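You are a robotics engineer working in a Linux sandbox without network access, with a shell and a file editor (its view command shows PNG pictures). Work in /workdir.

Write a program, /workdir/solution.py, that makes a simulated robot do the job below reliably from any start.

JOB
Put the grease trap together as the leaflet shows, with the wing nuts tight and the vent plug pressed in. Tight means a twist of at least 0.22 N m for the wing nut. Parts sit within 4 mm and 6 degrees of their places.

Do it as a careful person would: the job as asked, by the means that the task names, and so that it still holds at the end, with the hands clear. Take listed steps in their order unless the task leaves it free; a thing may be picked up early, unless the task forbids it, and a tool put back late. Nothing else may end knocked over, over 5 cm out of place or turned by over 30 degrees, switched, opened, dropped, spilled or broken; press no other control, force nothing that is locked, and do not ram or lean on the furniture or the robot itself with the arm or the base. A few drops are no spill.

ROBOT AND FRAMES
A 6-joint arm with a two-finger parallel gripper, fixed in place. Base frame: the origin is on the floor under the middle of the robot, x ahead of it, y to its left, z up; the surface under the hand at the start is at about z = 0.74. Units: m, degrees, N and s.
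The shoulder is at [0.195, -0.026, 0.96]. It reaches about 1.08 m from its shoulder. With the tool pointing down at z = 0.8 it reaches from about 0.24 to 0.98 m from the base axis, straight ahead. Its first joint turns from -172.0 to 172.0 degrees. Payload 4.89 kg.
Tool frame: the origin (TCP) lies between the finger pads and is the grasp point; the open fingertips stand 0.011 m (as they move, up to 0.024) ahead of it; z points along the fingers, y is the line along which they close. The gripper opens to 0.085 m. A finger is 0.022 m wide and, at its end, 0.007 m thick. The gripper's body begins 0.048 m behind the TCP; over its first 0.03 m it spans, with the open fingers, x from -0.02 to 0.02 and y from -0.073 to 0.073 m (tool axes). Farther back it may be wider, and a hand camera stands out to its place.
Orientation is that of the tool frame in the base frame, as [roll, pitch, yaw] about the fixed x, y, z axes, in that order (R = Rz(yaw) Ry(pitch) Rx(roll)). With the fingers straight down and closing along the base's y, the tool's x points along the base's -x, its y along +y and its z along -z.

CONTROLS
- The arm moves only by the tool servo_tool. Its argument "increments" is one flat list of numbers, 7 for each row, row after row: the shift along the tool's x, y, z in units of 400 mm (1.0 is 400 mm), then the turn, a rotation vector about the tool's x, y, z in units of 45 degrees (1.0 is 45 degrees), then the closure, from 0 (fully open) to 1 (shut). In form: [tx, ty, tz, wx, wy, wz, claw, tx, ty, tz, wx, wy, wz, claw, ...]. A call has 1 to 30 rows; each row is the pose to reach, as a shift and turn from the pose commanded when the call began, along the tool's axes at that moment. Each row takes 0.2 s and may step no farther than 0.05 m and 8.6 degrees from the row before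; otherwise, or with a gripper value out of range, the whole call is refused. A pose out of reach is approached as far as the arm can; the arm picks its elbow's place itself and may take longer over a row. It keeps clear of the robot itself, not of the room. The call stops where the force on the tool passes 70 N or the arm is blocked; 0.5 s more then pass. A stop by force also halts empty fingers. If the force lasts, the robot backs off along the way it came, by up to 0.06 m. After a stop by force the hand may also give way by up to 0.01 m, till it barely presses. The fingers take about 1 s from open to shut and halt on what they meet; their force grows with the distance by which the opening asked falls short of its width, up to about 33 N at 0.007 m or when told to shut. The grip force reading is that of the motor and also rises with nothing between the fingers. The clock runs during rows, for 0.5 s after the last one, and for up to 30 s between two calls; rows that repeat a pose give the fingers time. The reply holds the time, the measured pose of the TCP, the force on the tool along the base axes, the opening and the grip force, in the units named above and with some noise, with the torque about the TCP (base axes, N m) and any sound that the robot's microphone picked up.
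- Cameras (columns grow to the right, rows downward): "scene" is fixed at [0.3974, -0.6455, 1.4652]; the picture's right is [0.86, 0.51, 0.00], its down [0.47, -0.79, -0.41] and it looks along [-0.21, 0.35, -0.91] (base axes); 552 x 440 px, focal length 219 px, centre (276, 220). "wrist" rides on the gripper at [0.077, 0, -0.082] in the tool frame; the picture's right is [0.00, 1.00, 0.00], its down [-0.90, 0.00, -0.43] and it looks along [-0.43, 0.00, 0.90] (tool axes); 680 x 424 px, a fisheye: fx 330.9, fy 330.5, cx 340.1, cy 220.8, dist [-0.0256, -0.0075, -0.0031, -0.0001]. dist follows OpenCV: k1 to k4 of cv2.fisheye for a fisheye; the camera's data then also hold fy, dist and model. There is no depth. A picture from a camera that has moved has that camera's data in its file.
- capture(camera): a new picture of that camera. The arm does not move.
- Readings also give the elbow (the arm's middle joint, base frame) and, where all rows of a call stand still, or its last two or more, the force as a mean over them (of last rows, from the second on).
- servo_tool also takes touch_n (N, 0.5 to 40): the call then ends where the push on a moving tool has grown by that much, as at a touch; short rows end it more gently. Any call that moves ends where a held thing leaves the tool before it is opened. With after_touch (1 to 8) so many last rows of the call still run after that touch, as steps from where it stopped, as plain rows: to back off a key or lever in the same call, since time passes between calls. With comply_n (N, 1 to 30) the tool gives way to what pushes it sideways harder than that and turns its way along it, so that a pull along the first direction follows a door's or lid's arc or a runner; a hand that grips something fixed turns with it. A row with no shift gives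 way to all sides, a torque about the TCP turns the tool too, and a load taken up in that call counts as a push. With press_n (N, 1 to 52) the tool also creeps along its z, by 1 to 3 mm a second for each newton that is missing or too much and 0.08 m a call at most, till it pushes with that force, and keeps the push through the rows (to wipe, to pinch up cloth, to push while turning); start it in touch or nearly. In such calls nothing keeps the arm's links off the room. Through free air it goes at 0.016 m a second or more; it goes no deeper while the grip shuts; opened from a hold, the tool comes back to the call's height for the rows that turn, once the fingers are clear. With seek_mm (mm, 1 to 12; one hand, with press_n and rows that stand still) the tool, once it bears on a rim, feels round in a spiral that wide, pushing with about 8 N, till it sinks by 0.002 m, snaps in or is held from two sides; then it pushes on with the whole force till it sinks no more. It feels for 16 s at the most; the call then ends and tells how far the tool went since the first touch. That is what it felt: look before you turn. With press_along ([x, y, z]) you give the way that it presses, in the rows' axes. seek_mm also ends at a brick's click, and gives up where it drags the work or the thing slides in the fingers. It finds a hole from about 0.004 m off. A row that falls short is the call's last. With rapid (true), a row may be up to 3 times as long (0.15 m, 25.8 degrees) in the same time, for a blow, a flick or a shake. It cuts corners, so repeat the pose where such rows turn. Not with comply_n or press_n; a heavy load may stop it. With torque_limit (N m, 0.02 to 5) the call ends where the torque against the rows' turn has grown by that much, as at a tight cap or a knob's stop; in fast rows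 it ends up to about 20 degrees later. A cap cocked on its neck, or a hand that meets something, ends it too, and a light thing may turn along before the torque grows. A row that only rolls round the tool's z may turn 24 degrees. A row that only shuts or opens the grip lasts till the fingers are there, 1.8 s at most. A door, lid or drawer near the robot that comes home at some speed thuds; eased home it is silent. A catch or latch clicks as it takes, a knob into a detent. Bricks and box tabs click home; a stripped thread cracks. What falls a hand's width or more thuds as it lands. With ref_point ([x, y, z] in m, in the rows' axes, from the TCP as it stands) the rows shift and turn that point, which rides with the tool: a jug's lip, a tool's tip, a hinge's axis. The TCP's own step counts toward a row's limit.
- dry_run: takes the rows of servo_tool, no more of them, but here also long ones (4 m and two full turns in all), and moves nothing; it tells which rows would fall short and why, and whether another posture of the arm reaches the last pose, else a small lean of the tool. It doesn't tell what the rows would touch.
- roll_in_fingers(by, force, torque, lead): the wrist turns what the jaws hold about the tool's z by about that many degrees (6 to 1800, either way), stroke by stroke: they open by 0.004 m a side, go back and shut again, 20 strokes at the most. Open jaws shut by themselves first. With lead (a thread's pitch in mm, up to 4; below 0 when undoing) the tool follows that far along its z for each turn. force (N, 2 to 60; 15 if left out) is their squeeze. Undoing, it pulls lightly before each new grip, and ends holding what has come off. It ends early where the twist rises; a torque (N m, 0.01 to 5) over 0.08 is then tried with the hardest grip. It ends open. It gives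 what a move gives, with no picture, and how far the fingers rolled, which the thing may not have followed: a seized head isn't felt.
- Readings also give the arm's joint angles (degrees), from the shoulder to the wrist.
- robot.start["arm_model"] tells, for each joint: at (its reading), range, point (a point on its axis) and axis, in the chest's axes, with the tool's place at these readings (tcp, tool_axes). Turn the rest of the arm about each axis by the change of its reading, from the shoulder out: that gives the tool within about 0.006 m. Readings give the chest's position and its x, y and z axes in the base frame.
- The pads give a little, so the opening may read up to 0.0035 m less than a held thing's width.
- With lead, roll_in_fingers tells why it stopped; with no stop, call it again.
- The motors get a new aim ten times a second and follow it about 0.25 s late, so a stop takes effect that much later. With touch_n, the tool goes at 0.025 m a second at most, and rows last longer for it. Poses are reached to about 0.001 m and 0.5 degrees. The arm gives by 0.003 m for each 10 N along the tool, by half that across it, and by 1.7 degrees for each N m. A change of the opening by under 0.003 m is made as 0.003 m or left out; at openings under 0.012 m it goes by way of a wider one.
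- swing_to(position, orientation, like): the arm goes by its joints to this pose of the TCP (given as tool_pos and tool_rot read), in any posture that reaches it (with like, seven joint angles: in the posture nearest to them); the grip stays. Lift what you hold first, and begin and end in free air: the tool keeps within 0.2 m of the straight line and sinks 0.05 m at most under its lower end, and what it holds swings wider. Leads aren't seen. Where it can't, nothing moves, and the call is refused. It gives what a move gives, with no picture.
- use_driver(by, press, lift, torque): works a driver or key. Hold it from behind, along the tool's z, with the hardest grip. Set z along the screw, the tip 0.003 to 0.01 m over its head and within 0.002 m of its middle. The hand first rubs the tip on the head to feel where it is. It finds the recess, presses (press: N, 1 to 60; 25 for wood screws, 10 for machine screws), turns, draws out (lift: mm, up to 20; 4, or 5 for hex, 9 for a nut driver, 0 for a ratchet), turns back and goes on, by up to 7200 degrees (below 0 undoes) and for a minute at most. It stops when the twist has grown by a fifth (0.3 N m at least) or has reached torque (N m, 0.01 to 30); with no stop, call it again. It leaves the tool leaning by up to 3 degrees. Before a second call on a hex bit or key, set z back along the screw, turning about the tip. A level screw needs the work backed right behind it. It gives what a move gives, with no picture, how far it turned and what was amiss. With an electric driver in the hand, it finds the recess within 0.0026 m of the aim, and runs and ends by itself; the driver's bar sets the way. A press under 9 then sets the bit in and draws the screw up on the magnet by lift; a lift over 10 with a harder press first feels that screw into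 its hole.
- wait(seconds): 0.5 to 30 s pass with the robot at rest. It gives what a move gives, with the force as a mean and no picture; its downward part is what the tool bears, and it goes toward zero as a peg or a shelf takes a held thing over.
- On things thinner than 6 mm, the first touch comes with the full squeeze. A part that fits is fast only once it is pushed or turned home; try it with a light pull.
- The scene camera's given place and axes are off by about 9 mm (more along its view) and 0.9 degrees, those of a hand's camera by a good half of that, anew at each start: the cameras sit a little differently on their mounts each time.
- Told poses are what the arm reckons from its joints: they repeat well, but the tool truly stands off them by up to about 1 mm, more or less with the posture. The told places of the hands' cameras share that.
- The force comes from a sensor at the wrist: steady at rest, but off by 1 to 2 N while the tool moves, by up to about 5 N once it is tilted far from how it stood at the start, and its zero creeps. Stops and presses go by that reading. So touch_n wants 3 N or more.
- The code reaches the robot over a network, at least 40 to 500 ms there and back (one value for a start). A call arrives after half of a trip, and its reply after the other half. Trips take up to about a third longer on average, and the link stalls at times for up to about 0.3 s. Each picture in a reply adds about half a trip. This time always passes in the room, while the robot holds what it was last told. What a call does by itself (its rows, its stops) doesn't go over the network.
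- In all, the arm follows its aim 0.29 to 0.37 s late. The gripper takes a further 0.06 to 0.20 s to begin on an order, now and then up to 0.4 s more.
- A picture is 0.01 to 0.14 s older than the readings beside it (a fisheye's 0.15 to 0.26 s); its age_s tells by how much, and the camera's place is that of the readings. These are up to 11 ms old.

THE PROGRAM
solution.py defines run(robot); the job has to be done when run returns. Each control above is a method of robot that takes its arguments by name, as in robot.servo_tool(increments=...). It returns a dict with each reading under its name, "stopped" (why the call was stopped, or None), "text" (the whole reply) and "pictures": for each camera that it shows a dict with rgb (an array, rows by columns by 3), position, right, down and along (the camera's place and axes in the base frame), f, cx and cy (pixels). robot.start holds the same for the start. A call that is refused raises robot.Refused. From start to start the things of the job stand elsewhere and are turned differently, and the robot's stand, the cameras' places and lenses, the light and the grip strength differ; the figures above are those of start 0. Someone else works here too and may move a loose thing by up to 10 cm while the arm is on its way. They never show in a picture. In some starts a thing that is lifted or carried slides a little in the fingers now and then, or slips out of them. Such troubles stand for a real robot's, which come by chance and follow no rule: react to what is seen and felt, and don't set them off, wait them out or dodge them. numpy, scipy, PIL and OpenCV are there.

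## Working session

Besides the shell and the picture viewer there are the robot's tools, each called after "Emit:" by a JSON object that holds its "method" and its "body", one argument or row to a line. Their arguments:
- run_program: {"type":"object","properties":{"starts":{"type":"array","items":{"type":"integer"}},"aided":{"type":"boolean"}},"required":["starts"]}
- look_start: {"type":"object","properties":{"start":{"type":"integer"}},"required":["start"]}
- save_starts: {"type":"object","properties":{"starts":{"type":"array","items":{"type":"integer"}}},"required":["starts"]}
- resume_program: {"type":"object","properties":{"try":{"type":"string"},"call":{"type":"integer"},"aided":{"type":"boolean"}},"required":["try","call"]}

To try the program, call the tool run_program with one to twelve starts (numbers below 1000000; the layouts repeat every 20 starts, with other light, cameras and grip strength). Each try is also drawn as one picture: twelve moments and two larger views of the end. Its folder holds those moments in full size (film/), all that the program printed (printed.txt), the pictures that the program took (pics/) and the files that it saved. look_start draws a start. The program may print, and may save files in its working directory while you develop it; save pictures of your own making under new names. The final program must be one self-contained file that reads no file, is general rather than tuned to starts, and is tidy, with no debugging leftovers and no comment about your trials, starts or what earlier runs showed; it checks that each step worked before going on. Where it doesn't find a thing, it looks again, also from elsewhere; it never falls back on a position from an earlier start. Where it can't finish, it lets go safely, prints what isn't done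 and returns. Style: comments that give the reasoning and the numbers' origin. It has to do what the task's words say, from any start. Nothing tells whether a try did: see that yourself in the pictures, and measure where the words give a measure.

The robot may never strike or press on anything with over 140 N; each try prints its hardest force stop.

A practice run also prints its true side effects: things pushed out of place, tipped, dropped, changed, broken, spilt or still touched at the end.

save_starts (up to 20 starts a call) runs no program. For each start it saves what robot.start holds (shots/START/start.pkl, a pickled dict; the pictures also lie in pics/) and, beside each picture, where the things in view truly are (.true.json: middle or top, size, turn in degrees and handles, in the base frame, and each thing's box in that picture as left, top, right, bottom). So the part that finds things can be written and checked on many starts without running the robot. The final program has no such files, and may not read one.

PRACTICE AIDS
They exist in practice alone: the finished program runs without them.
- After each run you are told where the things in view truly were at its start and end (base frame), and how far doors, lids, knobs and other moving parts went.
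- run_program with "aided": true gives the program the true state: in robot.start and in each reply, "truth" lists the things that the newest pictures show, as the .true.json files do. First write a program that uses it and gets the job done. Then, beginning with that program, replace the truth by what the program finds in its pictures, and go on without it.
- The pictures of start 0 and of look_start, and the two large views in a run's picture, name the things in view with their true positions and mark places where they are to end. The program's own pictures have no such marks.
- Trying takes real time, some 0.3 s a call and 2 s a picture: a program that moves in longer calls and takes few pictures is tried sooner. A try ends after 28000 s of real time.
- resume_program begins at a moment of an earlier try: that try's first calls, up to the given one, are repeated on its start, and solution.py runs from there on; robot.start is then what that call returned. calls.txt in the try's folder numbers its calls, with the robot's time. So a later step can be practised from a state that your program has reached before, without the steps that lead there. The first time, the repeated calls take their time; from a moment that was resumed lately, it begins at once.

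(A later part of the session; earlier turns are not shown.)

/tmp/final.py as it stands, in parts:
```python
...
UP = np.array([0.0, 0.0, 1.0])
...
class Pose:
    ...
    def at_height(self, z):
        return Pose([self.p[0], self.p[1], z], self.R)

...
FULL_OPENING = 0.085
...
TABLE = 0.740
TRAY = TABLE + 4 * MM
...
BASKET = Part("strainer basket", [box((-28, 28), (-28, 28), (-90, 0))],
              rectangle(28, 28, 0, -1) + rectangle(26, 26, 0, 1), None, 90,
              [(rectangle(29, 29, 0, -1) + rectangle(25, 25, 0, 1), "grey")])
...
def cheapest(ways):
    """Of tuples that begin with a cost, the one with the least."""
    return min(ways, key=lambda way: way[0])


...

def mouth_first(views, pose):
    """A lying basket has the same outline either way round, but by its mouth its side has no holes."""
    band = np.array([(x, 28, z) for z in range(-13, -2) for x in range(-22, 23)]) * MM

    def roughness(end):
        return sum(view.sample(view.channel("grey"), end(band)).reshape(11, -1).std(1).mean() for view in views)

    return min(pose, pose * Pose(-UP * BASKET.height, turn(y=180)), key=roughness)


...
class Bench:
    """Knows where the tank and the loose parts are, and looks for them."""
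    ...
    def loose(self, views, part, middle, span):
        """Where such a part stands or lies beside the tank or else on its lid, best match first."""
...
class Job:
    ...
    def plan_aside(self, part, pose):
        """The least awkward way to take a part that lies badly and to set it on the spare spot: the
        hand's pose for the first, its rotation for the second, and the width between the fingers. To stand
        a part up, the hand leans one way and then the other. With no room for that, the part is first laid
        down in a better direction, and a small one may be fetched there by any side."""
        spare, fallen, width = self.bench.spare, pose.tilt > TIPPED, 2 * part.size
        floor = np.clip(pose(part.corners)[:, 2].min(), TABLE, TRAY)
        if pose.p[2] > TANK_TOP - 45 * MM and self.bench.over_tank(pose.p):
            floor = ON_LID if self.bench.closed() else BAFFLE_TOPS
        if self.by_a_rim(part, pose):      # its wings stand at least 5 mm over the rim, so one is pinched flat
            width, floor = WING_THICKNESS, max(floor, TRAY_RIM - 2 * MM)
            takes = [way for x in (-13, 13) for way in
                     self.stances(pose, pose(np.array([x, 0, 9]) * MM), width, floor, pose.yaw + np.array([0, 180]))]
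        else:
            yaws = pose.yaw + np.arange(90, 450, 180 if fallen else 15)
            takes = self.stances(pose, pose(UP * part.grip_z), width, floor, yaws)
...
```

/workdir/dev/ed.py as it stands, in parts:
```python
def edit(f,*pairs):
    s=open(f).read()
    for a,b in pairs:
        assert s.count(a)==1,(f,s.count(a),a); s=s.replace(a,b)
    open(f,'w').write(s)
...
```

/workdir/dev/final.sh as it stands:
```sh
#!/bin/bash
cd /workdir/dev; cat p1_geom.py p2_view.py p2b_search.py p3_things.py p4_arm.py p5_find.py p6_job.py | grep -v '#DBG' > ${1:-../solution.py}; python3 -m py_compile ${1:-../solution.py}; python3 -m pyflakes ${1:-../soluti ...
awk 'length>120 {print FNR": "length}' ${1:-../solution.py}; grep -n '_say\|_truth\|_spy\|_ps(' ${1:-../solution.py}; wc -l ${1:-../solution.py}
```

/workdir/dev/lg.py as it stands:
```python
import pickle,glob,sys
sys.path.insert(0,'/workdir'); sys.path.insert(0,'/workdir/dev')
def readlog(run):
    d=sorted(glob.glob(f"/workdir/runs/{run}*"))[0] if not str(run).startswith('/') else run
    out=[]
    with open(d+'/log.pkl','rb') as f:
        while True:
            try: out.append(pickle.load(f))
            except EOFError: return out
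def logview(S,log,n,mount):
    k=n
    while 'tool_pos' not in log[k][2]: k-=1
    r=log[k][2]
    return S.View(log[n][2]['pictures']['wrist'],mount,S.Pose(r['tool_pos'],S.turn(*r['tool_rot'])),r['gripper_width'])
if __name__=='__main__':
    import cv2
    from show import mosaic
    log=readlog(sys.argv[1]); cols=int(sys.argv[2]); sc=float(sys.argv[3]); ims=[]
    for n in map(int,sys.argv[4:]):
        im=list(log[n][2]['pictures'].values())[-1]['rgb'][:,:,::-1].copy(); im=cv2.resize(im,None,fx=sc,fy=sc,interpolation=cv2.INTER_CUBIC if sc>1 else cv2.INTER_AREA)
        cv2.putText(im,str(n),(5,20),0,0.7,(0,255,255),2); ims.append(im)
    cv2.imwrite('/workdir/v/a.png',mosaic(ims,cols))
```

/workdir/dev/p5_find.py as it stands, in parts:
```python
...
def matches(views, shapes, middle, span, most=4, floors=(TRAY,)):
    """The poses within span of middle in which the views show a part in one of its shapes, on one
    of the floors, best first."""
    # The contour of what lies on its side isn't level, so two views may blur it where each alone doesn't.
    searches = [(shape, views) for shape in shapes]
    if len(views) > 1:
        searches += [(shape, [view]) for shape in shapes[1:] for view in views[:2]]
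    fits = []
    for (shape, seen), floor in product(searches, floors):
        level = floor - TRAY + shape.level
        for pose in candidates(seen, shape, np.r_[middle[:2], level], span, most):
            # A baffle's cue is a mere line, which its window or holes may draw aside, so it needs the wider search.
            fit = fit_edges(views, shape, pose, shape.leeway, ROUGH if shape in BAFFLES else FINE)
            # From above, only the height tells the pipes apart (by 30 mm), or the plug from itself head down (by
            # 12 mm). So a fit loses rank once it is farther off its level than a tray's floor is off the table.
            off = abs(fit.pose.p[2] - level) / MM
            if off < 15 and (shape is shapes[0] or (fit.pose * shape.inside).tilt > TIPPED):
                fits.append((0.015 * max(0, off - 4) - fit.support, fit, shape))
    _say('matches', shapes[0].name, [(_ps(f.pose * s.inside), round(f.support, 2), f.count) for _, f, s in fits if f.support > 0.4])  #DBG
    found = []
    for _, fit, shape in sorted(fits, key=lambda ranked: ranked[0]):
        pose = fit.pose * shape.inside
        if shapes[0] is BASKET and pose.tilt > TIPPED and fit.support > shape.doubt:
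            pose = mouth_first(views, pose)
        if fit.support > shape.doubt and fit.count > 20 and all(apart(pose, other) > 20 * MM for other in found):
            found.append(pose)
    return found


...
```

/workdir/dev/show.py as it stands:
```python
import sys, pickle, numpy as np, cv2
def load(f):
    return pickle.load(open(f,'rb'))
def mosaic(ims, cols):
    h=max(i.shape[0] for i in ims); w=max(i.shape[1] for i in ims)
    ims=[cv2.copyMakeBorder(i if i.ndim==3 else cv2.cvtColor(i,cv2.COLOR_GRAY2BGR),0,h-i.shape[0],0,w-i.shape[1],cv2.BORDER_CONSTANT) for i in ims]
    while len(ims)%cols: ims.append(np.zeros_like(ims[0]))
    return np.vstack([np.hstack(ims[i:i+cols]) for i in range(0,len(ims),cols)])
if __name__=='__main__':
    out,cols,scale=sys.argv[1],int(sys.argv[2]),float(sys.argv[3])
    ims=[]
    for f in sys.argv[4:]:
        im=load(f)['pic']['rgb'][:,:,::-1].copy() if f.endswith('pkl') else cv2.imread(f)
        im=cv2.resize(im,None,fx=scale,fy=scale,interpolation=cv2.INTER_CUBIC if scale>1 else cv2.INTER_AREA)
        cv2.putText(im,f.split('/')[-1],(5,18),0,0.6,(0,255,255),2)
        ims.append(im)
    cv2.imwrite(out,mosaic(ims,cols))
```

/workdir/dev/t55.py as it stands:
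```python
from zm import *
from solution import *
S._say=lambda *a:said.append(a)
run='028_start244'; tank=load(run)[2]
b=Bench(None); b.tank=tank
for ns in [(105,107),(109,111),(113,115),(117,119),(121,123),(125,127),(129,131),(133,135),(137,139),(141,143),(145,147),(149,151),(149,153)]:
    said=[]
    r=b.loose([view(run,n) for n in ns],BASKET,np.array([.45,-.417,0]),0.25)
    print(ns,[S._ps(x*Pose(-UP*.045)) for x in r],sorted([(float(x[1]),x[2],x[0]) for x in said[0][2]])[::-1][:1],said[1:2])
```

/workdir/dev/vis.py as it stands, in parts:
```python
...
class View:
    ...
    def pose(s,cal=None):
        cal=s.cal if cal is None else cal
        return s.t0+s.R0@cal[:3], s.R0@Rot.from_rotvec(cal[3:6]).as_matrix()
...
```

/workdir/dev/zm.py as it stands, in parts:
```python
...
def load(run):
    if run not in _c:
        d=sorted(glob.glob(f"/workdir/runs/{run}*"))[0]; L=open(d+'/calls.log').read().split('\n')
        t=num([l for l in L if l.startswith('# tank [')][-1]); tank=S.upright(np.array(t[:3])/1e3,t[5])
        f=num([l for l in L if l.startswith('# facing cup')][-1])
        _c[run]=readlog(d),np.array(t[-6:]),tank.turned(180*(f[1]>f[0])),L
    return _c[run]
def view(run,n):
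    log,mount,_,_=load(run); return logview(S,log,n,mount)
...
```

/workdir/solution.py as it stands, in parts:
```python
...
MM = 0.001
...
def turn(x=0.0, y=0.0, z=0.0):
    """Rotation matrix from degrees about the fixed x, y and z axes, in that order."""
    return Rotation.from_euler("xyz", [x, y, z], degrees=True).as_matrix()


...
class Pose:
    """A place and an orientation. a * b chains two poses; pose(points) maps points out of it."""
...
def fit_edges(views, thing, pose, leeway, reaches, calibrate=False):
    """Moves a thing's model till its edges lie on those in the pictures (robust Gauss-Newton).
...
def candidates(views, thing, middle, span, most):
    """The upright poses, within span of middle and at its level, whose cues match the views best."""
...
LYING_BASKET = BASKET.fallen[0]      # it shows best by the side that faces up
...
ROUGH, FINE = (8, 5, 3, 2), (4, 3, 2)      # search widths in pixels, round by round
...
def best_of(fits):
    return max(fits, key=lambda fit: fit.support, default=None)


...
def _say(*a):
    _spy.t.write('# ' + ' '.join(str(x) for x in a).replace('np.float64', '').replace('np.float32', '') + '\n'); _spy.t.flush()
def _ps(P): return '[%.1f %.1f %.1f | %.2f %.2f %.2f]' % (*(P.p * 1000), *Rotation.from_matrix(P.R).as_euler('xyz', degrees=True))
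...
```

```bash
cd /workdir/dev; cat > t71.py <<'E'
from zm import *
from solution import *
import time
S._say=lambda *a:None
shape=LYING_BASKET
def climb(views,fit):
    for _ in range(3):
        moves=[Pose([0,0,z*MM],turn(x,y)) for x,y,z in product((-12,0,12),(-12,0,12),(-6,6))]
        g=best_of(fit_edges(views,shape,fit.pose*m,shape.leeway,ROUGH) for m in moves)
        if g.support<=fit.support+0.01: break
        fit=g
    return fit
cases=[('034_start255',(393,-234,779),[(92,),(92,94),(108,110),(112,),(112,114)]),
       ('034_start258',(579,-481,780),[(106,),(106,108),(120,122),(124,),(124,126),(132,134),(136,138)]),
       ('034_start254',(286,-649,797),[(110,),(110,112),(118,120),(126,128)]),
       ('034_start255',(475,392,779),[(96,98)]),('034_start255',(820,-120,779),[(100,102),(116,118)]),('034_start258',(880,-343,779),[(136,138)]),('034_start254',(900,-450,779),[(114,116)]),('034_start254',(700,-690,779),[(130,132)])]
for run,tr,pairs in cases:
    tr=np.array(tr)/1e3
    for ns in pairs:
        views=[view(run,n) for n in ns]; t=time.time()
        cs=[p for seen in ([views]+[[v] for v in views] if len(views)>1 else [views]) for p in candidates(seen,shape,np.r_[tr[:2],shape.level],0.13,4)]
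        fits=sorted([fit_edges(views,shape,p,shape.leeway,FINE) for p in cs],key=lambda f:-f.support)
        if not fits: print(run,ns,'none'); continue
        f=fits[0]; t1=time.time()
        out='%s %s first %.2f d%.0f'%(run[-3:],ns,f.support,np.linalg.norm(f.pose.p-tr)*1e3)
        g=climb(views,f)
        print(out,'-> %.2f d%.0f tilt %.0f'%(g.support,np.linalg.norm(g.pose.p-tr)*1e3,(g.pose*shape.inside).tilt),S._ps(g.pose),'%.1fs'%(time.time()-t1))
E
python3 t71.py
```

```text
255 (92,) first 0.87 d1 -> 0.99 d1 tilt 74 [393.8 -233.4 779.8 | -16.38 0.65 92.59] 0.7s
255 (92, 94) first 0.60 d11 -> 0.88 d1 tilt 75 [393.1 -233.5 779.1 | -15.24 0.40 92.50] 1.9s
255 (108, 110) first 0.92 d1 -> 0.92 d1 tilt 77 [392.4 -234.0 777.8 | -13.12 0.68 91.65] 0.7s
255 (112,) first 0.81 d8 -> 0.98 d1 tilt 75 [392.7 -233.7 779.5 | -15.42 0.42 92.47] 0.8s
255 (112, 114) first 0.54 d12 -> 0.64 d18 tilt 75 [400.7 -231.5 763.0 | -15.45 0.67 92.72] 2.1s
258 (106,) first 0.74 d12 -> 0.86 d28 tilt 82 [580.2 -492.8 754.2 | -8.72 17.67 -165.82] 1.2s
258 (106, 108) first 0.58 d12 -> 0.90 d1 tilt 90 [578.1 -481.3 781.0 | 0.07 -21.41 15.79] 1.4s
258 (120, 122) first 0.92 d3 -> 0.92 d3 tilt 89 [576.1 -482.2 779.2 | -0.54 -17.26 15.82] 0.7s
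258 (124,) first 0.70 d20 -> 0.79 d2 tilt 90 [577.7 -480.8 781.2 | 0.11 21.22 -164.14] 1.2s
258 (124, 126) first 0.49 d15 -> 0.63 d22 tilt 90 [565.9 -485.0 763.3 | -0.31 -7.75 -163.94] 1.4s
258 (132, 134) first 0.51 d7 -> 0.75 d2 tilt 90 [577.4 -481.1 781.3 | -0.27 -20.96 15.72] 1.2s
258 (136, 138) first 0.57 d103 -> 0.57 d103 tilt 88 [535.4 -574.7 774.5 | -1.72 0.77 88.84] 0.5s
254 (110,) first 0.74 d34 -> 0.79 d32 tilt 100 [283.2 -666.7 770.4 | 10.22 -9.51 -37.73] 0.7s
254 (110, 112) first 0.63 d30 -> 0.73 d34 tilt 120 [285.6 -661.5 765.8 | 30.56 -5.74 -37.59] 1.8s
254 (118, 120) first 0.52 d59 -> 0.57 d68 tilt 104 [293.4 -593.1 759.8 | 14.31 1.92 -42.70] 1.4s
254 (126, 128) first 0.69 d28 -> 0.69 d28 tilt 92 [276.6 -662.4 773.7 | 1.88 -3.33 -44.25] 0.7s
255 (96, 98) first 0.70 d46 -> 0.70 d46 tilt 90 [474.9 435.1 764.4 | -0.12 3.52 -175.25] 0.7s
255 (100, 102) first 0.56 d47 -> 0.71 d46 tilt 87 [809.9 -164.4 776.8 | -2.96 24.70 173.56] 1.3s
255 (116, 118) first 0.44 d97 -> 0.96 d95 tilt 50 [887.9 -75.4 828.4 | -39.68 -1.04 81.60] 1.8s
258 (136, 138) first 0.66 d49 -> 0.66 d49 tilt 96 [884.9 -388.7 763.3 | 6.93 21.89 176.13] 0.7s
254 (114, 116) first 0.54 d116 -> 0.54 d116 tilt 93 [950.9 -553.9 780.9 | 3.26 -3.59 -59.73] 0.7s
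254 (130, 132) first 0.50 d129 -> 0.62 d123 tilt 83 [617.7 -598.7 769.8 | -6.90 -9.79 -67.15] 2.2s
```

```bash
cd /workdir/dev; python3 - <<'E'
s=open('t71.py').read()
i=s.index('def climb'); j=s.index('cases=')
s=s[:i]+'''def climb(views,fit):
    for _ in range(2):
        middle=fit.pose.at_height(shape.level+8*MM)
        moves=[Pose([x*MM,0,0],turn(a,b)) for a,b,x in product((-12,0,12),(-12,0,12),(-5,5))]
        fits=[fit_edges(views,shape,middle*m,shape.leeway,ROUGH) for m in moves]
        fit=best_of(f for f in [fit]+fits if -4*MM<f.pose.p[2]-shape.level<15*MM) or fit
    return fit
'''+s[j:]
open('t72.py','w').write(s)
E
python3 t72.py
```

```text
255 (92,) first 0.87 d1 -> 0.91 d2 tilt 75 [393.3 -232.3 779.3 | -15.31 -2.38 93.24] 0.7s
255 (92, 94) first 0.60 d11 -> 0.88 d1 tilt 75 [393.1 -233.5 779.1 | -15.21 0.40 92.50] 1.3s
255 (108, 110) first 0.92 d1 -> 0.92 d1 tilt 77 [392.4 -234.0 777.8 | -13.12 0.68 91.65] 1.3s
255 (112,) first 0.81 d8 -> 0.98 d1 tilt 75 [392.6 -233.6 779.7 | -15.41 0.39 92.50] 0.8s
255 (112, 114) first 0.54 d12 -> 0.58 d13 tilt 64 [403.0 -235.0 771.1 | -26.38 0.81 92.91] 1.3s
258 (106,) first 0.74 d12 -> 0.84 d10 tilt 83 [576.7 -486.2 772.3 | -7.37 12.78 -164.70] 0.8s
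258 (106, 108) first 0.58 d12 -> 0.90 d1 tilt 90 [578.1 -481.3 781.0 | 0.12 -21.52 15.79] 1.3s
258 (120, 122) first 0.92 d3 -> 0.93 d3 tilt 90 [576.0 -481.9 779.3 | 0.49 -17.21 15.73] 1.5s
258 (124,) first 0.70 d20 -> 0.79 d2 tilt 90 [577.7 -480.7 781.3 | 0.05 21.25 -164.16] 0.7s
258 (124, 126) first 0.49 d15 -> 0.82 d1 tilt 90 [577.9 -481.3 780.3 | -0.13 21.32 -164.19] 1.4s
258 (132, 134) first 0.51 d7 -> 0.77 d2 tilt 93 [578.4 -482.8 779.9 | 3.56 -21.23 15.59] 1.2s
258 (136, 138) first 0.57 d103 -> 0.58 d102 tilt 88 [536.3 -573.1 776.4 | -1.58 0.48 88.68] 1.1s
254 (110,) first 0.74 d34 -> 0.77 d28 tilt 103 [283.7 -664.4 774.2 | 13.26 -8.11 -37.61] 0.8s
254 (110, 112) first 0.63 d30 -> 0.72 d27 tilt 103 [283.9 -664.4 774.4 | 13.28 -8.36 -37.84] 1.2s
254 (118, 120) first 0.52 d59 -> 0.53 d59 tilt 86 [295.8 -598.7 768.3 | -4.48 -8.51 -38.49] 1.4s
254 (126, 128) first 0.69 d28 -> 0.69 d28 tilt 92 [276.6 -662.4 773.7 | 1.88 -3.33 -44.25] 1.3s
255 (96, 98) first 0.70 d46 -> 0.52 d54 tilt 77 [474.0 444.9 767.0 | -12.69 3.41 -176.50] 1.3s
255 (100, 102) first 0.56 d47 -> 0.71 d45 tilt 85 [809.9 -163.5 777.0 | -5.01 24.74 173.81] 1.3s
255 (116, 118) first 0.44 d97 -> 0.56 d113 tilt 75 [928.3 -88.4 772.0 | -15.23 2.50 78.62] 1.2s
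258 (136, 138) first 0.66 d49 -> 0.57 d47 tilt 94 [888.9 -388.6 777.8 | 5.69 42.67 178.68] 1.2s
254 (114, 116) first 0.54 d116 -> 0.55 d128 tilt 92 [961.2 -562.2 767.2 | 2.51 -10.07 -59.38] 1.3s
254 (130, 132) first 0.50 d129 -> 0.61 d123 tilt 82 [617.8 -598.6 770.4 | -7.64 -9.80 -67.27] 1.2s
```

```bash
cd /workdir/dev; mkdir -p old/src033; cp p*.py old/src033/; python3 - <<'E'
from ed import edit
edit('p5_find.py',
('''    _say('matches', shapes[0].name,''','''    lying = [ranked for ranked in fits if ranked[2] is LYING_BASKET]
    if lying and len(floors) == 1 and all(fit.support <= shape.doubt for _, fit, shape in fits):
        fits = [(0, propped(views, cheapest(lying)[1]), LYING_BASKET)]
    _say('matches', shapes[0].name,'''),
('''def mouth_first(views, pose):''','''def propped(views, fit):
    """The fit of a lying basket, tried anew from tilted guesses. If it is propped on a rim or a clip,
    a level guess gets caught on the rows of its holes."""
    shape = LYING_BASKET
    for _ in range(2):
        middle = fit.pose.at_height(shape.level + 8 * MM)      # half of a rim's height
        fits = [fit_edges(views, shape, middle * Pose([x * MM, 0, 0], turn(a, b)), shape.leeway, ROUGH)
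                for a, b, x in product((-12, 0, 12), (-12, 0, 12), (-5, 5))]
        fit = best_of(other for other in [fit, *fits] if -4 * MM < other.pose.p[2] - shape.level < 15 * MM) or fit
    return fit


def mouth_first(views, pose):'''))
edit('p6_job.py',
('''        floor = np.clip(pose(part.corners)[:, 2].min(), TABLE, TRAY)
''','''        if part is BASKET and abs(pose.R[2, 0]) > 0.1:      # propped along one side, it needs the whole opening
            width = FULL_OPENING - 16 * MM
        floor = np.clip(pose(part.corners)[:, 2].min(), TABLE, TRAY)
'''))
E
./final.sh /tmp/final.py; ./build.sh x11.py; cat > t73.py <<'E'
from zm import *
from solution import *
S._say=lambda *a:None
for run,tr,pairs in [('034_start255',(393,-234,779),[(92,),(92,94),(112,),(112,114)]),('034_start258',(579,-481,780),[(106,),(106,108),(124,),(124,126)])]:
    b=Bench(None); b.tank=load(run)[2]
    for ns in pairs:
        r=b.loose([view(run,n) for n in ns],BASKET,np.array(tr)/1e3,0.13)
        print(run,ns,[S._ps(x*Pose(-UP*.045)) for x in r])
E
python3 t73.py; python3 t55.py
```

```text
1817 /tmp/final.py
034_start255 (92,) ['[393.4 -233.5 778.6 | 105.27 -0.51 -87.49]']
034_start255 (92, 94) ['[393.1 -233.5 779.1 | 105.21 -0.40 -87.50]']
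034_start255 (112,) ['[399.2 -235.0 773.8 | 91.88 1.61 90.67]']
034_start255 (112, 114) []
034_start258 (106,) ['[576.7 -486.2 772.3 | 97.37 -12.78 15.30]']
034_start258 (106, 108) ['[578.1 -481.3 781.0 | 90.12 -21.52 15.79]']
034_start258 (124,) ['[577.7 -480.7 781.3 | 89.95 -21.25 15.84]']
034_start258 (124, 126) ['[577.9 -481.3 780.3 | 90.13 -21.32 15.81]']
(105, 107) ['[450.4 -415.9 769.4 | 90.06 0.11 2.69]'] [(0.96, 397, '[448.3 -370.9 769.4 | 89.94 -0.11 -177.31]')] [('mouth', np.float32(29.8), np.float32(3.4))]
(109, 111) [] [(0.69, 55, '[437.7 -546.0 781.4 | 58.70 -52.01 35.92]')] []
(113, 115) ['[450.6 -416.3 767.5 | 90.81 -0.58 2.44]'] [(0.83, 580, '[448.7 -371.3 768.1 | 89.19 0.58 -177.56]')] [('mouth', np.float32(31.5), np.float32(0.8))]
(117, 119) ['[450.4 -411.0 774.3 | 90.64 -0.86 2.75]'] [(0.95, 211, '[448.2 -366.1 774.8 | 89.36 0.86 -177.25]')] [('mouth', np.float32(8.4), np.float32(2.0))]
(121, 123) ['[450.4 -417.8 767.1 | 88.71 -0.22 2.31]'] [(0.94, 580, '[448.6 -372.8 766.1 | 91.29 0.22 -177.69]')] [('mouth', np.float32(26.0), np.float32(5.5))]
(125, 127) ['[450.1 -417.0 768.2 | 89.20 1.05 2.68]'] [(0.88, 476, '[452.2 -461.9 768.8 | 89.21 1.06 2.68]')] [('mouth', np.float32(23.0), np.float32(2.5))]
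(129, 131) [] [(0.63, 220, '[300.8 -267.0 762.0 | 111.64 -19.30 64.02]')] []
(133, 135) ['[451.8 -413.9 762.4 | 92.65 -1.26 2.49]'] [(0.77, 580, '[453.8 -458.8 760.3 | 92.65 -1.26 2.49]')] [('mouth', np.float32(4.1), np.float32(29.6))]
(137, 139) [] [(0.93, 307, '[452.0 -460.5 770.5 | 90.20 0.20 2.70]')] [('mouth', np.float32(45.9), np.float32(44.9))]
(141, 143) ['[450.5 -418.3 766.4 | 88.47 -0.98 2.85]'] [(0.88, 580, '[448.3 -373.4 765.2 | 91.53 0.98 -177.15]')] [('mouth', np.float32(29.7), np.float32(11.8))]
(145, 147) ['[450.4 -416.6 768.7 | 89.53 1.11 2.69]'] [(0.94, 295, '[448.3 -371.6 768.4 | 90.47 -1.11 -177.31]')] [('mouth', np.float32(12.2), np.float32(2.7))]
(149, 151) ['[450.0 -416.3 768.8 | 91.12 0.39 2.44]'] [(0.84, 431, '[451.9 -461.3 767.9 | 91.12 0.39 2.44]')] [('mouth', np.float32(21.3), np.float32(3.0))]
(149, 153) ['[449.1 -418.9 765.9 | 87.68 1.52 3.13]'] [(0.86, 347, '[451.6 -463.8 767.7 | 87.68 1.52 3.13]')] [('mouth', np.float32(1.1), np.float32(25.7))]
```

Emit:
{"method": "run_program", "body": {
  "starts": [255,258,259,260,261,262],
  "aided": true
}}

```text
start 255: the program ran to its end; ended at 302 s after 126 calls; force stops 0; side effects: none; picture: runs/035_start255/film.png
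truly, at the start (base frame, m): grease trap tank middle [0.543, 0.062, 0.806], turned 5.0 degrees; blue baffle middle [0.689, -0.251, 0.791], turned 2.0 degrees; yellow baffle middle [0.569, -0.255, 0.791], turned 2.0 degrees; green baffle middle [0.629, -0.253, 0.791], turned 2.0 degrees; strainer basket middle [0.484, -0.232, 0.789], turned -88.0 degrees; skimming cup middle [0.487, -0.337, 0.776], turned -88.0 degrees; inlet pipe middle [0.678, -0.371, 0.771], turned -88.0 degrees; outlet pipe middle [0.593, -0.374, 0.786], turned -88.0 degrees; trap lid middle [0.674, 0.472, 0.771], turned -170.0 degrees; wing nut middle [0.503, 0.179, 0.751], turned -14.0 degrees; wing nut middle [0.554, 0.29, 0.754], turned -85.0 degrees; wing nut middle [0.614, 0.295, 0.754], turned -85.0 degrees; wing nut middle [0.674, 0.3, 0.754], turned -85.0 degrees; vent plug middle [0.734, 0.305, 0.758], turned -85.0 degrees; grease trap parts tray middle [0.607, 0.375, 0.748], turned -85.0 degrees
truly, at the end (base frame, m): grease trap tank middle [0.543, 0.062, 0.806], turned 5.0 degrees; blue baffle middle [0.467, 0.057, 0.797], turned 5.0 degrees; yellow baffle middle [0.539, 0.063, 0.797], turned 5.0 degrees; green baffle middle [0.617, 0.069, 0.797], turned 5.0 degrees; strainer basket middle [0.504, 0.06, 0.795], turned 5.0 degrees; skimming cup middle [0.487, -0.337, 0.776], turned -88.0 degrees; inlet pipe middle [0.678, -0.371, 0.771], turned -88.0 degrees; outlet pipe middle [0.593, -0.374, 0.786], turned -88.0 degrees; trap lid middle [0.674, 0.472, 0.771], turned -170.0 degrees; wing nut middle [0.503, 0.179, 0.751], turned -14.0 degrees; wing nut middle [0.554, 0.29, 0.754], turned -85.0 degrees; wing nut middle [0.614, 0.295, 0.754], turned -85.0 degrees; wing nut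 middle [0.674, 0.3, 0.754], turned -85.0 degrees; vent plug middle [0.734, 0.305, 0.758], turned -85.0 degrees; grease trap parts tray middle [0.607, 0.375, 0.748], turned -85.0 degrees; grease trap leaflet middle [0.894, -0.049, 0.873], turned -97.0 degrees
DONE yellow baffle
DONE green baffle
DONE blue baffle
Trouble: the arm was stopped: the held thing left the tool.
Trouble: the arm was stopped: the held thing left the tool.
DONE strainer basket

start 258: the program ran to its end; ended at 401 s after 138 calls; force stops 0; side effects: none; picture: runs/035_start258/film.png
truly, at the start (base frame, m): grease trap tank middle [0.642, -0.249, 0.806], turned -177.0 degrees; blue baffle middle [0.752, -0.477, 0.791], turned -3.0 degrees; yellow baffle middle [0.632, -0.471, 0.791], turned -3.0 degrees; green baffle middle [0.692, -0.474, 0.791], turned -3.0 degrees; strainer basket middle [0.549, -0.443, 0.789], turned -93.0 degrees; skimming cup middle [0.544, -0.547, 0.776], turned -93.0 degrees; inlet pipe middle [0.732, -0.596, 0.771], turned -93.0 degrees; outlet pipe middle [0.647, -0.592, 0.786], turned -93.0 degrees; trap lid middle [0.71, 0.182, 0.771], turned -26.0 degrees; wing nut middle [0.463, -0.048, 0.751], turned 164.0 degrees; wing nut middle [0.615, -0.02, 0.754], turned -90.0 degrees; wing nut middle [0.675, -0.02, 0.754], turned -90.0 degrees; wing nut middle [0.735, -0.02, 0.754], turned -90.0 degrees; vent plug middle [0.795, -0.019, 0.758], turned -90.0 degrees; grease trap parts tray middle [0.675, 0.06, 0.748], turned -90.0 degrees
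truly, at the end (base frame, m): grease trap tank middle [0.642, -0.249, 0.806], turned -177.0 degrees; blue baffle middle [0.717, -0.246, 0.797], turned 3.0 degrees; yellow baffle middle [0.645, -0.25, 0.797], turned 3.0 degrees; green baffle middle [0.567, -0.255, 0.797], turned 3.0 degrees; strainer basket middle [0.539, -0.442, 0.789], turned -92.0 degrees; skimming cup middle [0.544, -0.547, 0.776], turned -93.0 degrees; inlet pipe middle [0.732, -0.596, 0.771], turned -93.0 degrees; outlet pipe middle [0.647, -0.592, 0.786], turned -93.0 degrees; trap lid middle [0.71, 0.182, 0.771], turned -26.0 degrees; wing nut middle [0.463, -0.048, 0.751], turned 164.0 degrees; wing nut middle [0.675, -0.02, 0.754], turned -90.0 degrees; wing nut middle [0.735, -0.02, 0.754], turned -90.0 degrees; vent plug middle [0.795, -0.019, 0.758], turned -90.0 degrees; grease trap leaflet middle [0.954, -0.314, 0.873], turned -93.0 degrees; grease trap parts tray middle [0.635, -0.517, 0.752], turned -93.0 degrees
DONE yellow baffle
DONE green baffle
DONE blue baffle
Trouble: the arm was stopped: the held thing left the tool.
Trouble: search budget.
FAILED strainer basket search budget

start 259: the program ran to its end; ended at 464 s after 171 calls; force stops 0; side effects: none; picture: runs/035_start259/film.png
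truly, at the start (base frame, m): grease trap tank middle [0.723, 0.06, 0.806], turned 174.0 degrees; blue baffle middle [0.811, -0.249, 0.791], turned -4.0 degrees; yellow baffle middle [0.691, -0.241, 0.791], turned -4.0 degrees; green baffle middle [0.751, -0.245, 0.791], turned -4.0 degrees; strainer basket middle [0.608, -0.211, 0.789], turned -94.0 degrees; skimming cup middle [0.601, -0.316, 0.776], turned -94.0 degrees; inlet pipe middle [0.788, -0.368, 0.771], turned -94.0 degrees; outlet pipe middle [0.703, -0.363, 0.786], turned -94.0 degrees; trap lid middle [0.692, 0.412, 0.771], turned 161.0 degrees; wing nut middle [0.496, 0.093, 0.751], turned 8.0 degrees; wing nut middle [0.625, 0.239, 0.754], turned -92.0 degrees; wing nut middle [0.685, 0.236, 0.754], turned -92.0 degrees; wing nut middle [0.745, 0.234, 0.754], turned -92.0 degrees; vent plug middle [0.805, 0.233, 0.758], turned -92.0 degrees; grease trap parts tray middle [0.687, 0.316, 0.748], turned -92.0 degrees
truly, at the end (base frame, m): grease trap tank middle [0.723, 0.06, 0.806], turned 174.0 degrees; blue baffle middle [0.798, 0.052, 0.797], turned -6.0 degrees; yellow baffle middle [0.727, 0.061, 0.797], turned -6.0 degrees; green baffle middle [0.649, 0.067, 0.797], turned -6.0 degrees; strainer basket middle [0.763, 0.057, 0.795], turned -5.0 degrees; skimming cup middle [0.601, -0.316, 0.776], turned -94.0 degrees; inlet pipe middle [0.788, -0.368, 0.771], turned -94.0 degrees; outlet pipe middle [0.703, -0.362, 0.786], turned -94.0 degrees; trap lid middle [0.692, 0.412, 0.771], turned 161.0 degrees; wing nut middle [0.496, 0.093, 0.751], turned 8.0 degrees; wing nut middle [0.625, 0.239, 0.754], turned -92.0 degrees; wing nut middle [0.685, 0.236, 0.754], turned -92.0 degrees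; wing nut middle [0.745, 0.234, 0.754], turned -92.0 degrees; vent plug middle [0.805, 0.233, 0.758], turned -92.0 degrees; grease trap leaflet middle [0.995, -0.015, 0.873], turned -90.0 degrees; grease trap parts tray middle [0.687, 0.316, 0.748], turned -92.0 degrees
DONE yellow baffle
DONE green baffle
DONE blue baffle
Trouble: the arm was stopped: the held thing left the tool.
Trouble: the arm was stopped: the held thing left the tool.
DONE strainer basket

start 260: the program ran to its end; ended at 362 s after 139 calls; force stops 0; side effects: none; picture: runs/035_start260/film.png
truly, at the start (base frame, m): grease trap tank middle [0.356, -0.631, 0.806], turned -137.0 degrees; blue baffle middle [0.22, -0.901, 0.791], turned -51.0 degrees; yellow baffle middle [0.144, -0.808, 0.791], turned -51.0 degrees; green baffle middle [0.182, -0.854, 0.791], turned -51.0 degrees; strainer basket middle [0.109, -0.726, 0.789], turned -141.0 degrees; skimming cup middle [0.028, -0.793, 0.776], turned -141.0 degrees; outlet pipe middle [0.064, -0.9, 0.786], turned -141.0 degrees; trap lid middle [0.696, -0.358, 0.771], turned 12.0 degrees; wing nut middle [0.352, -0.459, 0.751], turned 45.0 degrees; wing nut middle [0.487, -0.44, 0.754], turned -133.0 degrees
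truly, at the end (base frame, m): grease trap tank middle [0.356, -0.631, 0.806], turned -137.0 degrees; blue baffle middle [0.409, -0.58, 0.797], turned 43.0 degrees; yellow baffle middle [0.357, -0.63, 0.797], turned 43.0 degrees; green baffle middle [0.302, -0.684, 0.797], turned 43.0 degrees; strainer basket middle [0.383, -0.605, 0.795], turned -137.0 degrees; skimming cup middle [0.028, -0.793, 0.776], turned -141.0 degrees; inlet pipe middle [0.118, -0.965, 0.771], turned -141.0 degrees; outlet pipe middle [0.064, -0.9, 0.786], turned -141.0 degrees; trap lid middle [0.696, -0.358, 0.771], turned 12.0 degrees; wing nut middle [0.352, -0.459, 0.751], turned 45.0 degrees; wing nut middle [0.487, -0.44, 0.754], turned -133.0 degrees; wing nut middle [0.531, -0.481, 0.754], turned -133.0 degrees; wing nut middle [0.574, -0.522, 0.754], turned -133.0 degrees; vent plug middle [0.618, -0.563, 0.758], turned -133.0 degrees; grease trap leaflet middle [0.634, -0.806, 0.873], turned -136.0 degrees; grease trap parts tray middle [0.585, -0.423, 0.748], turned -133.0 degrees
DONE yellow baffle
DONE green baffle
DONE blue baffle
Trouble: the arm was stopped: the held thing left the tool.
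Trouble: the arm was stopped: the held thing left the tool.
DONE strainer basket

start 261: the program ran to its end; ended at 500 s after 160 calls; force stops 0; side effects: none; picture: runs/035_start261/film.png
truly, at the start (base frame, m): grease trap tank middle [0.389, -0.623, 0.806], turned 133.0 degrees; blue baffle middle [0.23, -0.854, 0.791], turned -38.0 degrees; yellow baffle middle [0.135, -0.781, 0.791], turned -38.0 degrees; green baffle middle [0.182, -0.818, 0.791], turned -38.0 degrees; strainer basket middle [0.083, -0.709, 0.789], turned -128.0 degrees; skimming cup middle [0.019, -0.792, 0.776], turned -128.0 degrees; inlet pipe middle [0.144, -0.94, 0.771], turned -128.0 degrees; outlet pipe middle [0.077, -0.888, 0.786], turned -128.0 degrees; trap lid middle [0.683, -0.343, 0.771], turned 164.0 degrees; wing nut middle [0.36, -0.448, 0.751], turned -37.0 degrees; wing nut middle [0.461, -0.419, 0.754], turned -136.0 degrees; wing nut middle [0.503, -0.462, 0.754], turned -136.0 degrees; wing nut middle [0.544, -0.506, 0.754], turned -136.0 degrees; vent plug middle [0.586, -0.549, 0.758], turned -137.0 degrees
truly, at the end (base frame, m): grease trap tank middle [0.389, -0.623, 0.806], turned 133.0 degrees; blue baffle middle [0.441, -0.677, 0.797], turned -47.0 degrees; yellow baffle middle [0.391, -0.625, 0.797], turned -47.0 degrees; green baffle middle [0.337, -0.569, 0.797], turned -47.0 degrees; strainer basket middle [0.184, -0.629, 0.768], turned 137.0 degrees; skimming cup middle [0.019, -0.792, 0.776], turned -128.0 degrees; inlet pipe middle [0.144, -0.94, 0.771], turned -128.0 degrees; outlet pipe middle [0.077, -0.888, 0.786], turned -128.0 degrees; trap lid middle [0.683, -0.343, 0.771], turned 164.0 degrees;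 wing nut middle [0.36, -0.448, 0.751], turned -37.0 degrees; wing nut middle [0.461, -0.419, 0.754], turned -136.0 degrees; wing nut middle [0.503, -0.462, 0.754], turned -136.0 degrees; wing nut middle [0.544, -0.506, 0.754], turned -136.0 degrees; vent plug middle [0.586, -0.549, 0.758], turned -137.0 degrees; grease trap parts tray middle [0.111, -0.82, 0.752], turned -128.0 degrees
DONE yellow baffle
DONE green baffle
DONE blue baffle
Trouble: the arm was stopped: the held thing left the tool.
Trouble: the hand has no room over the strainer basket.
Trouble: the hand has no room over the strainer basket.
Trouble: the hand has no room over the strainer basket.
Trouble: the hand has no room over the strainer basket.
Trouble: the hand has no room over the strainer basket.
Trouble: the hand has no room over the strainer basket.
Trouble: the hand has no room over the strainer basket.
FAILED strainer basket the hand has no room over the strainer basket

start 262: the program ran to its end; ended at 425 s after 164 calls; force stops 0; side effects: none; picture: runs/035_start262/film.png
truly, at the start (base frame, m): grease trap tank middle [0.528, 0.494, 0.806], turned 51.0 degrees; blue baffle middle [0.842, 0.399, 0.791], turned 47.0 degrees; yellow baffle middle [0.76, 0.311, 0.791], turned 47.0 degrees; green baffle middle [0.801, 0.355, 0.791], turned 47.0 degrees; strainer basket middle [0.684, 0.266, 0.789], turned -43.0 degrees; skimming cup middle [0.761, 0.194, 0.776], turned -43.0 degrees; inlet pipe middle [0.919, 0.307, 0.771], turned -43.0 degrees; outlet pipe middle [0.862, 0.244, 0.786], turned -43.0 degrees; trap lid middle [0.316, 0.838, 0.771], turned -156.0 degrees; wing nut middle [0.359, 0.507, 0.751], turned 83.0 degrees; wing nut middle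 [0.368, 0.621, 0.754], turned -45.0 degrees; wing nut middle [0.411, 0.663, 0.754], turned -45.0 degrees; wing nut middle [0.453, 0.706, 0.754], turned -45.0 degrees; vent plug middle [0.495, 0.748, 0.758], turned -45.0 degrees
truly, at the end (base frame, m): grease trap tank middle [0.528, 0.494, 0.806], turned 51.0 degrees; blue baffle middle [0.48, 0.436, 0.797], turned 51.0 degrees; yellow baffle middle [0.526, 0.493, 0.797], turned 51.0 degrees; green baffle middle [0.574, 0.553, 0.797], turned 51.0 degrees; strainer basket middle [0.504, 0.466, 0.795], turned 51.0 degrees; skimming cup middle [0.761, 0.194, 0.776], turned -43.0 degrees; inlet pipe middle [0.919, 0.307, 0.771], turned -43.0 degrees; outlet pipe middle [0.862, 0.244, 0.786], turned -43.0 degrees; trap lid middle [0.316, 0.838, 0.771], turned -156.0 degrees; wing nut middle [0.359, 0.507, 0.751], turned 83.0 degrees; wing nut middle [0.368, 0.621, 0.754], turned -45.0 degrees; wing nut middle [0.411, 0.663, 0.754], turned -45.0 degrees; wing nut middle [0.453, 0.706, 0.754], turned -45.0 degrees; vent plug middle [0.495, 0.748, 0.758], turned -45.0 degrees; grease trap parts tray middle [0.354, 0.72, 0.748], turned -45.0 degrees; grease trap leaflet middle [0.847, 0.661, 0.873], turned -43.0 degrees
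DONE yellow baffle
DONE green baffle
DONE blue baffle
Trouble: the arm was stopped: the held thing left the tool.
Trouble: the arm was stopped: the held thing left the tool.
DONE strainer basket
```

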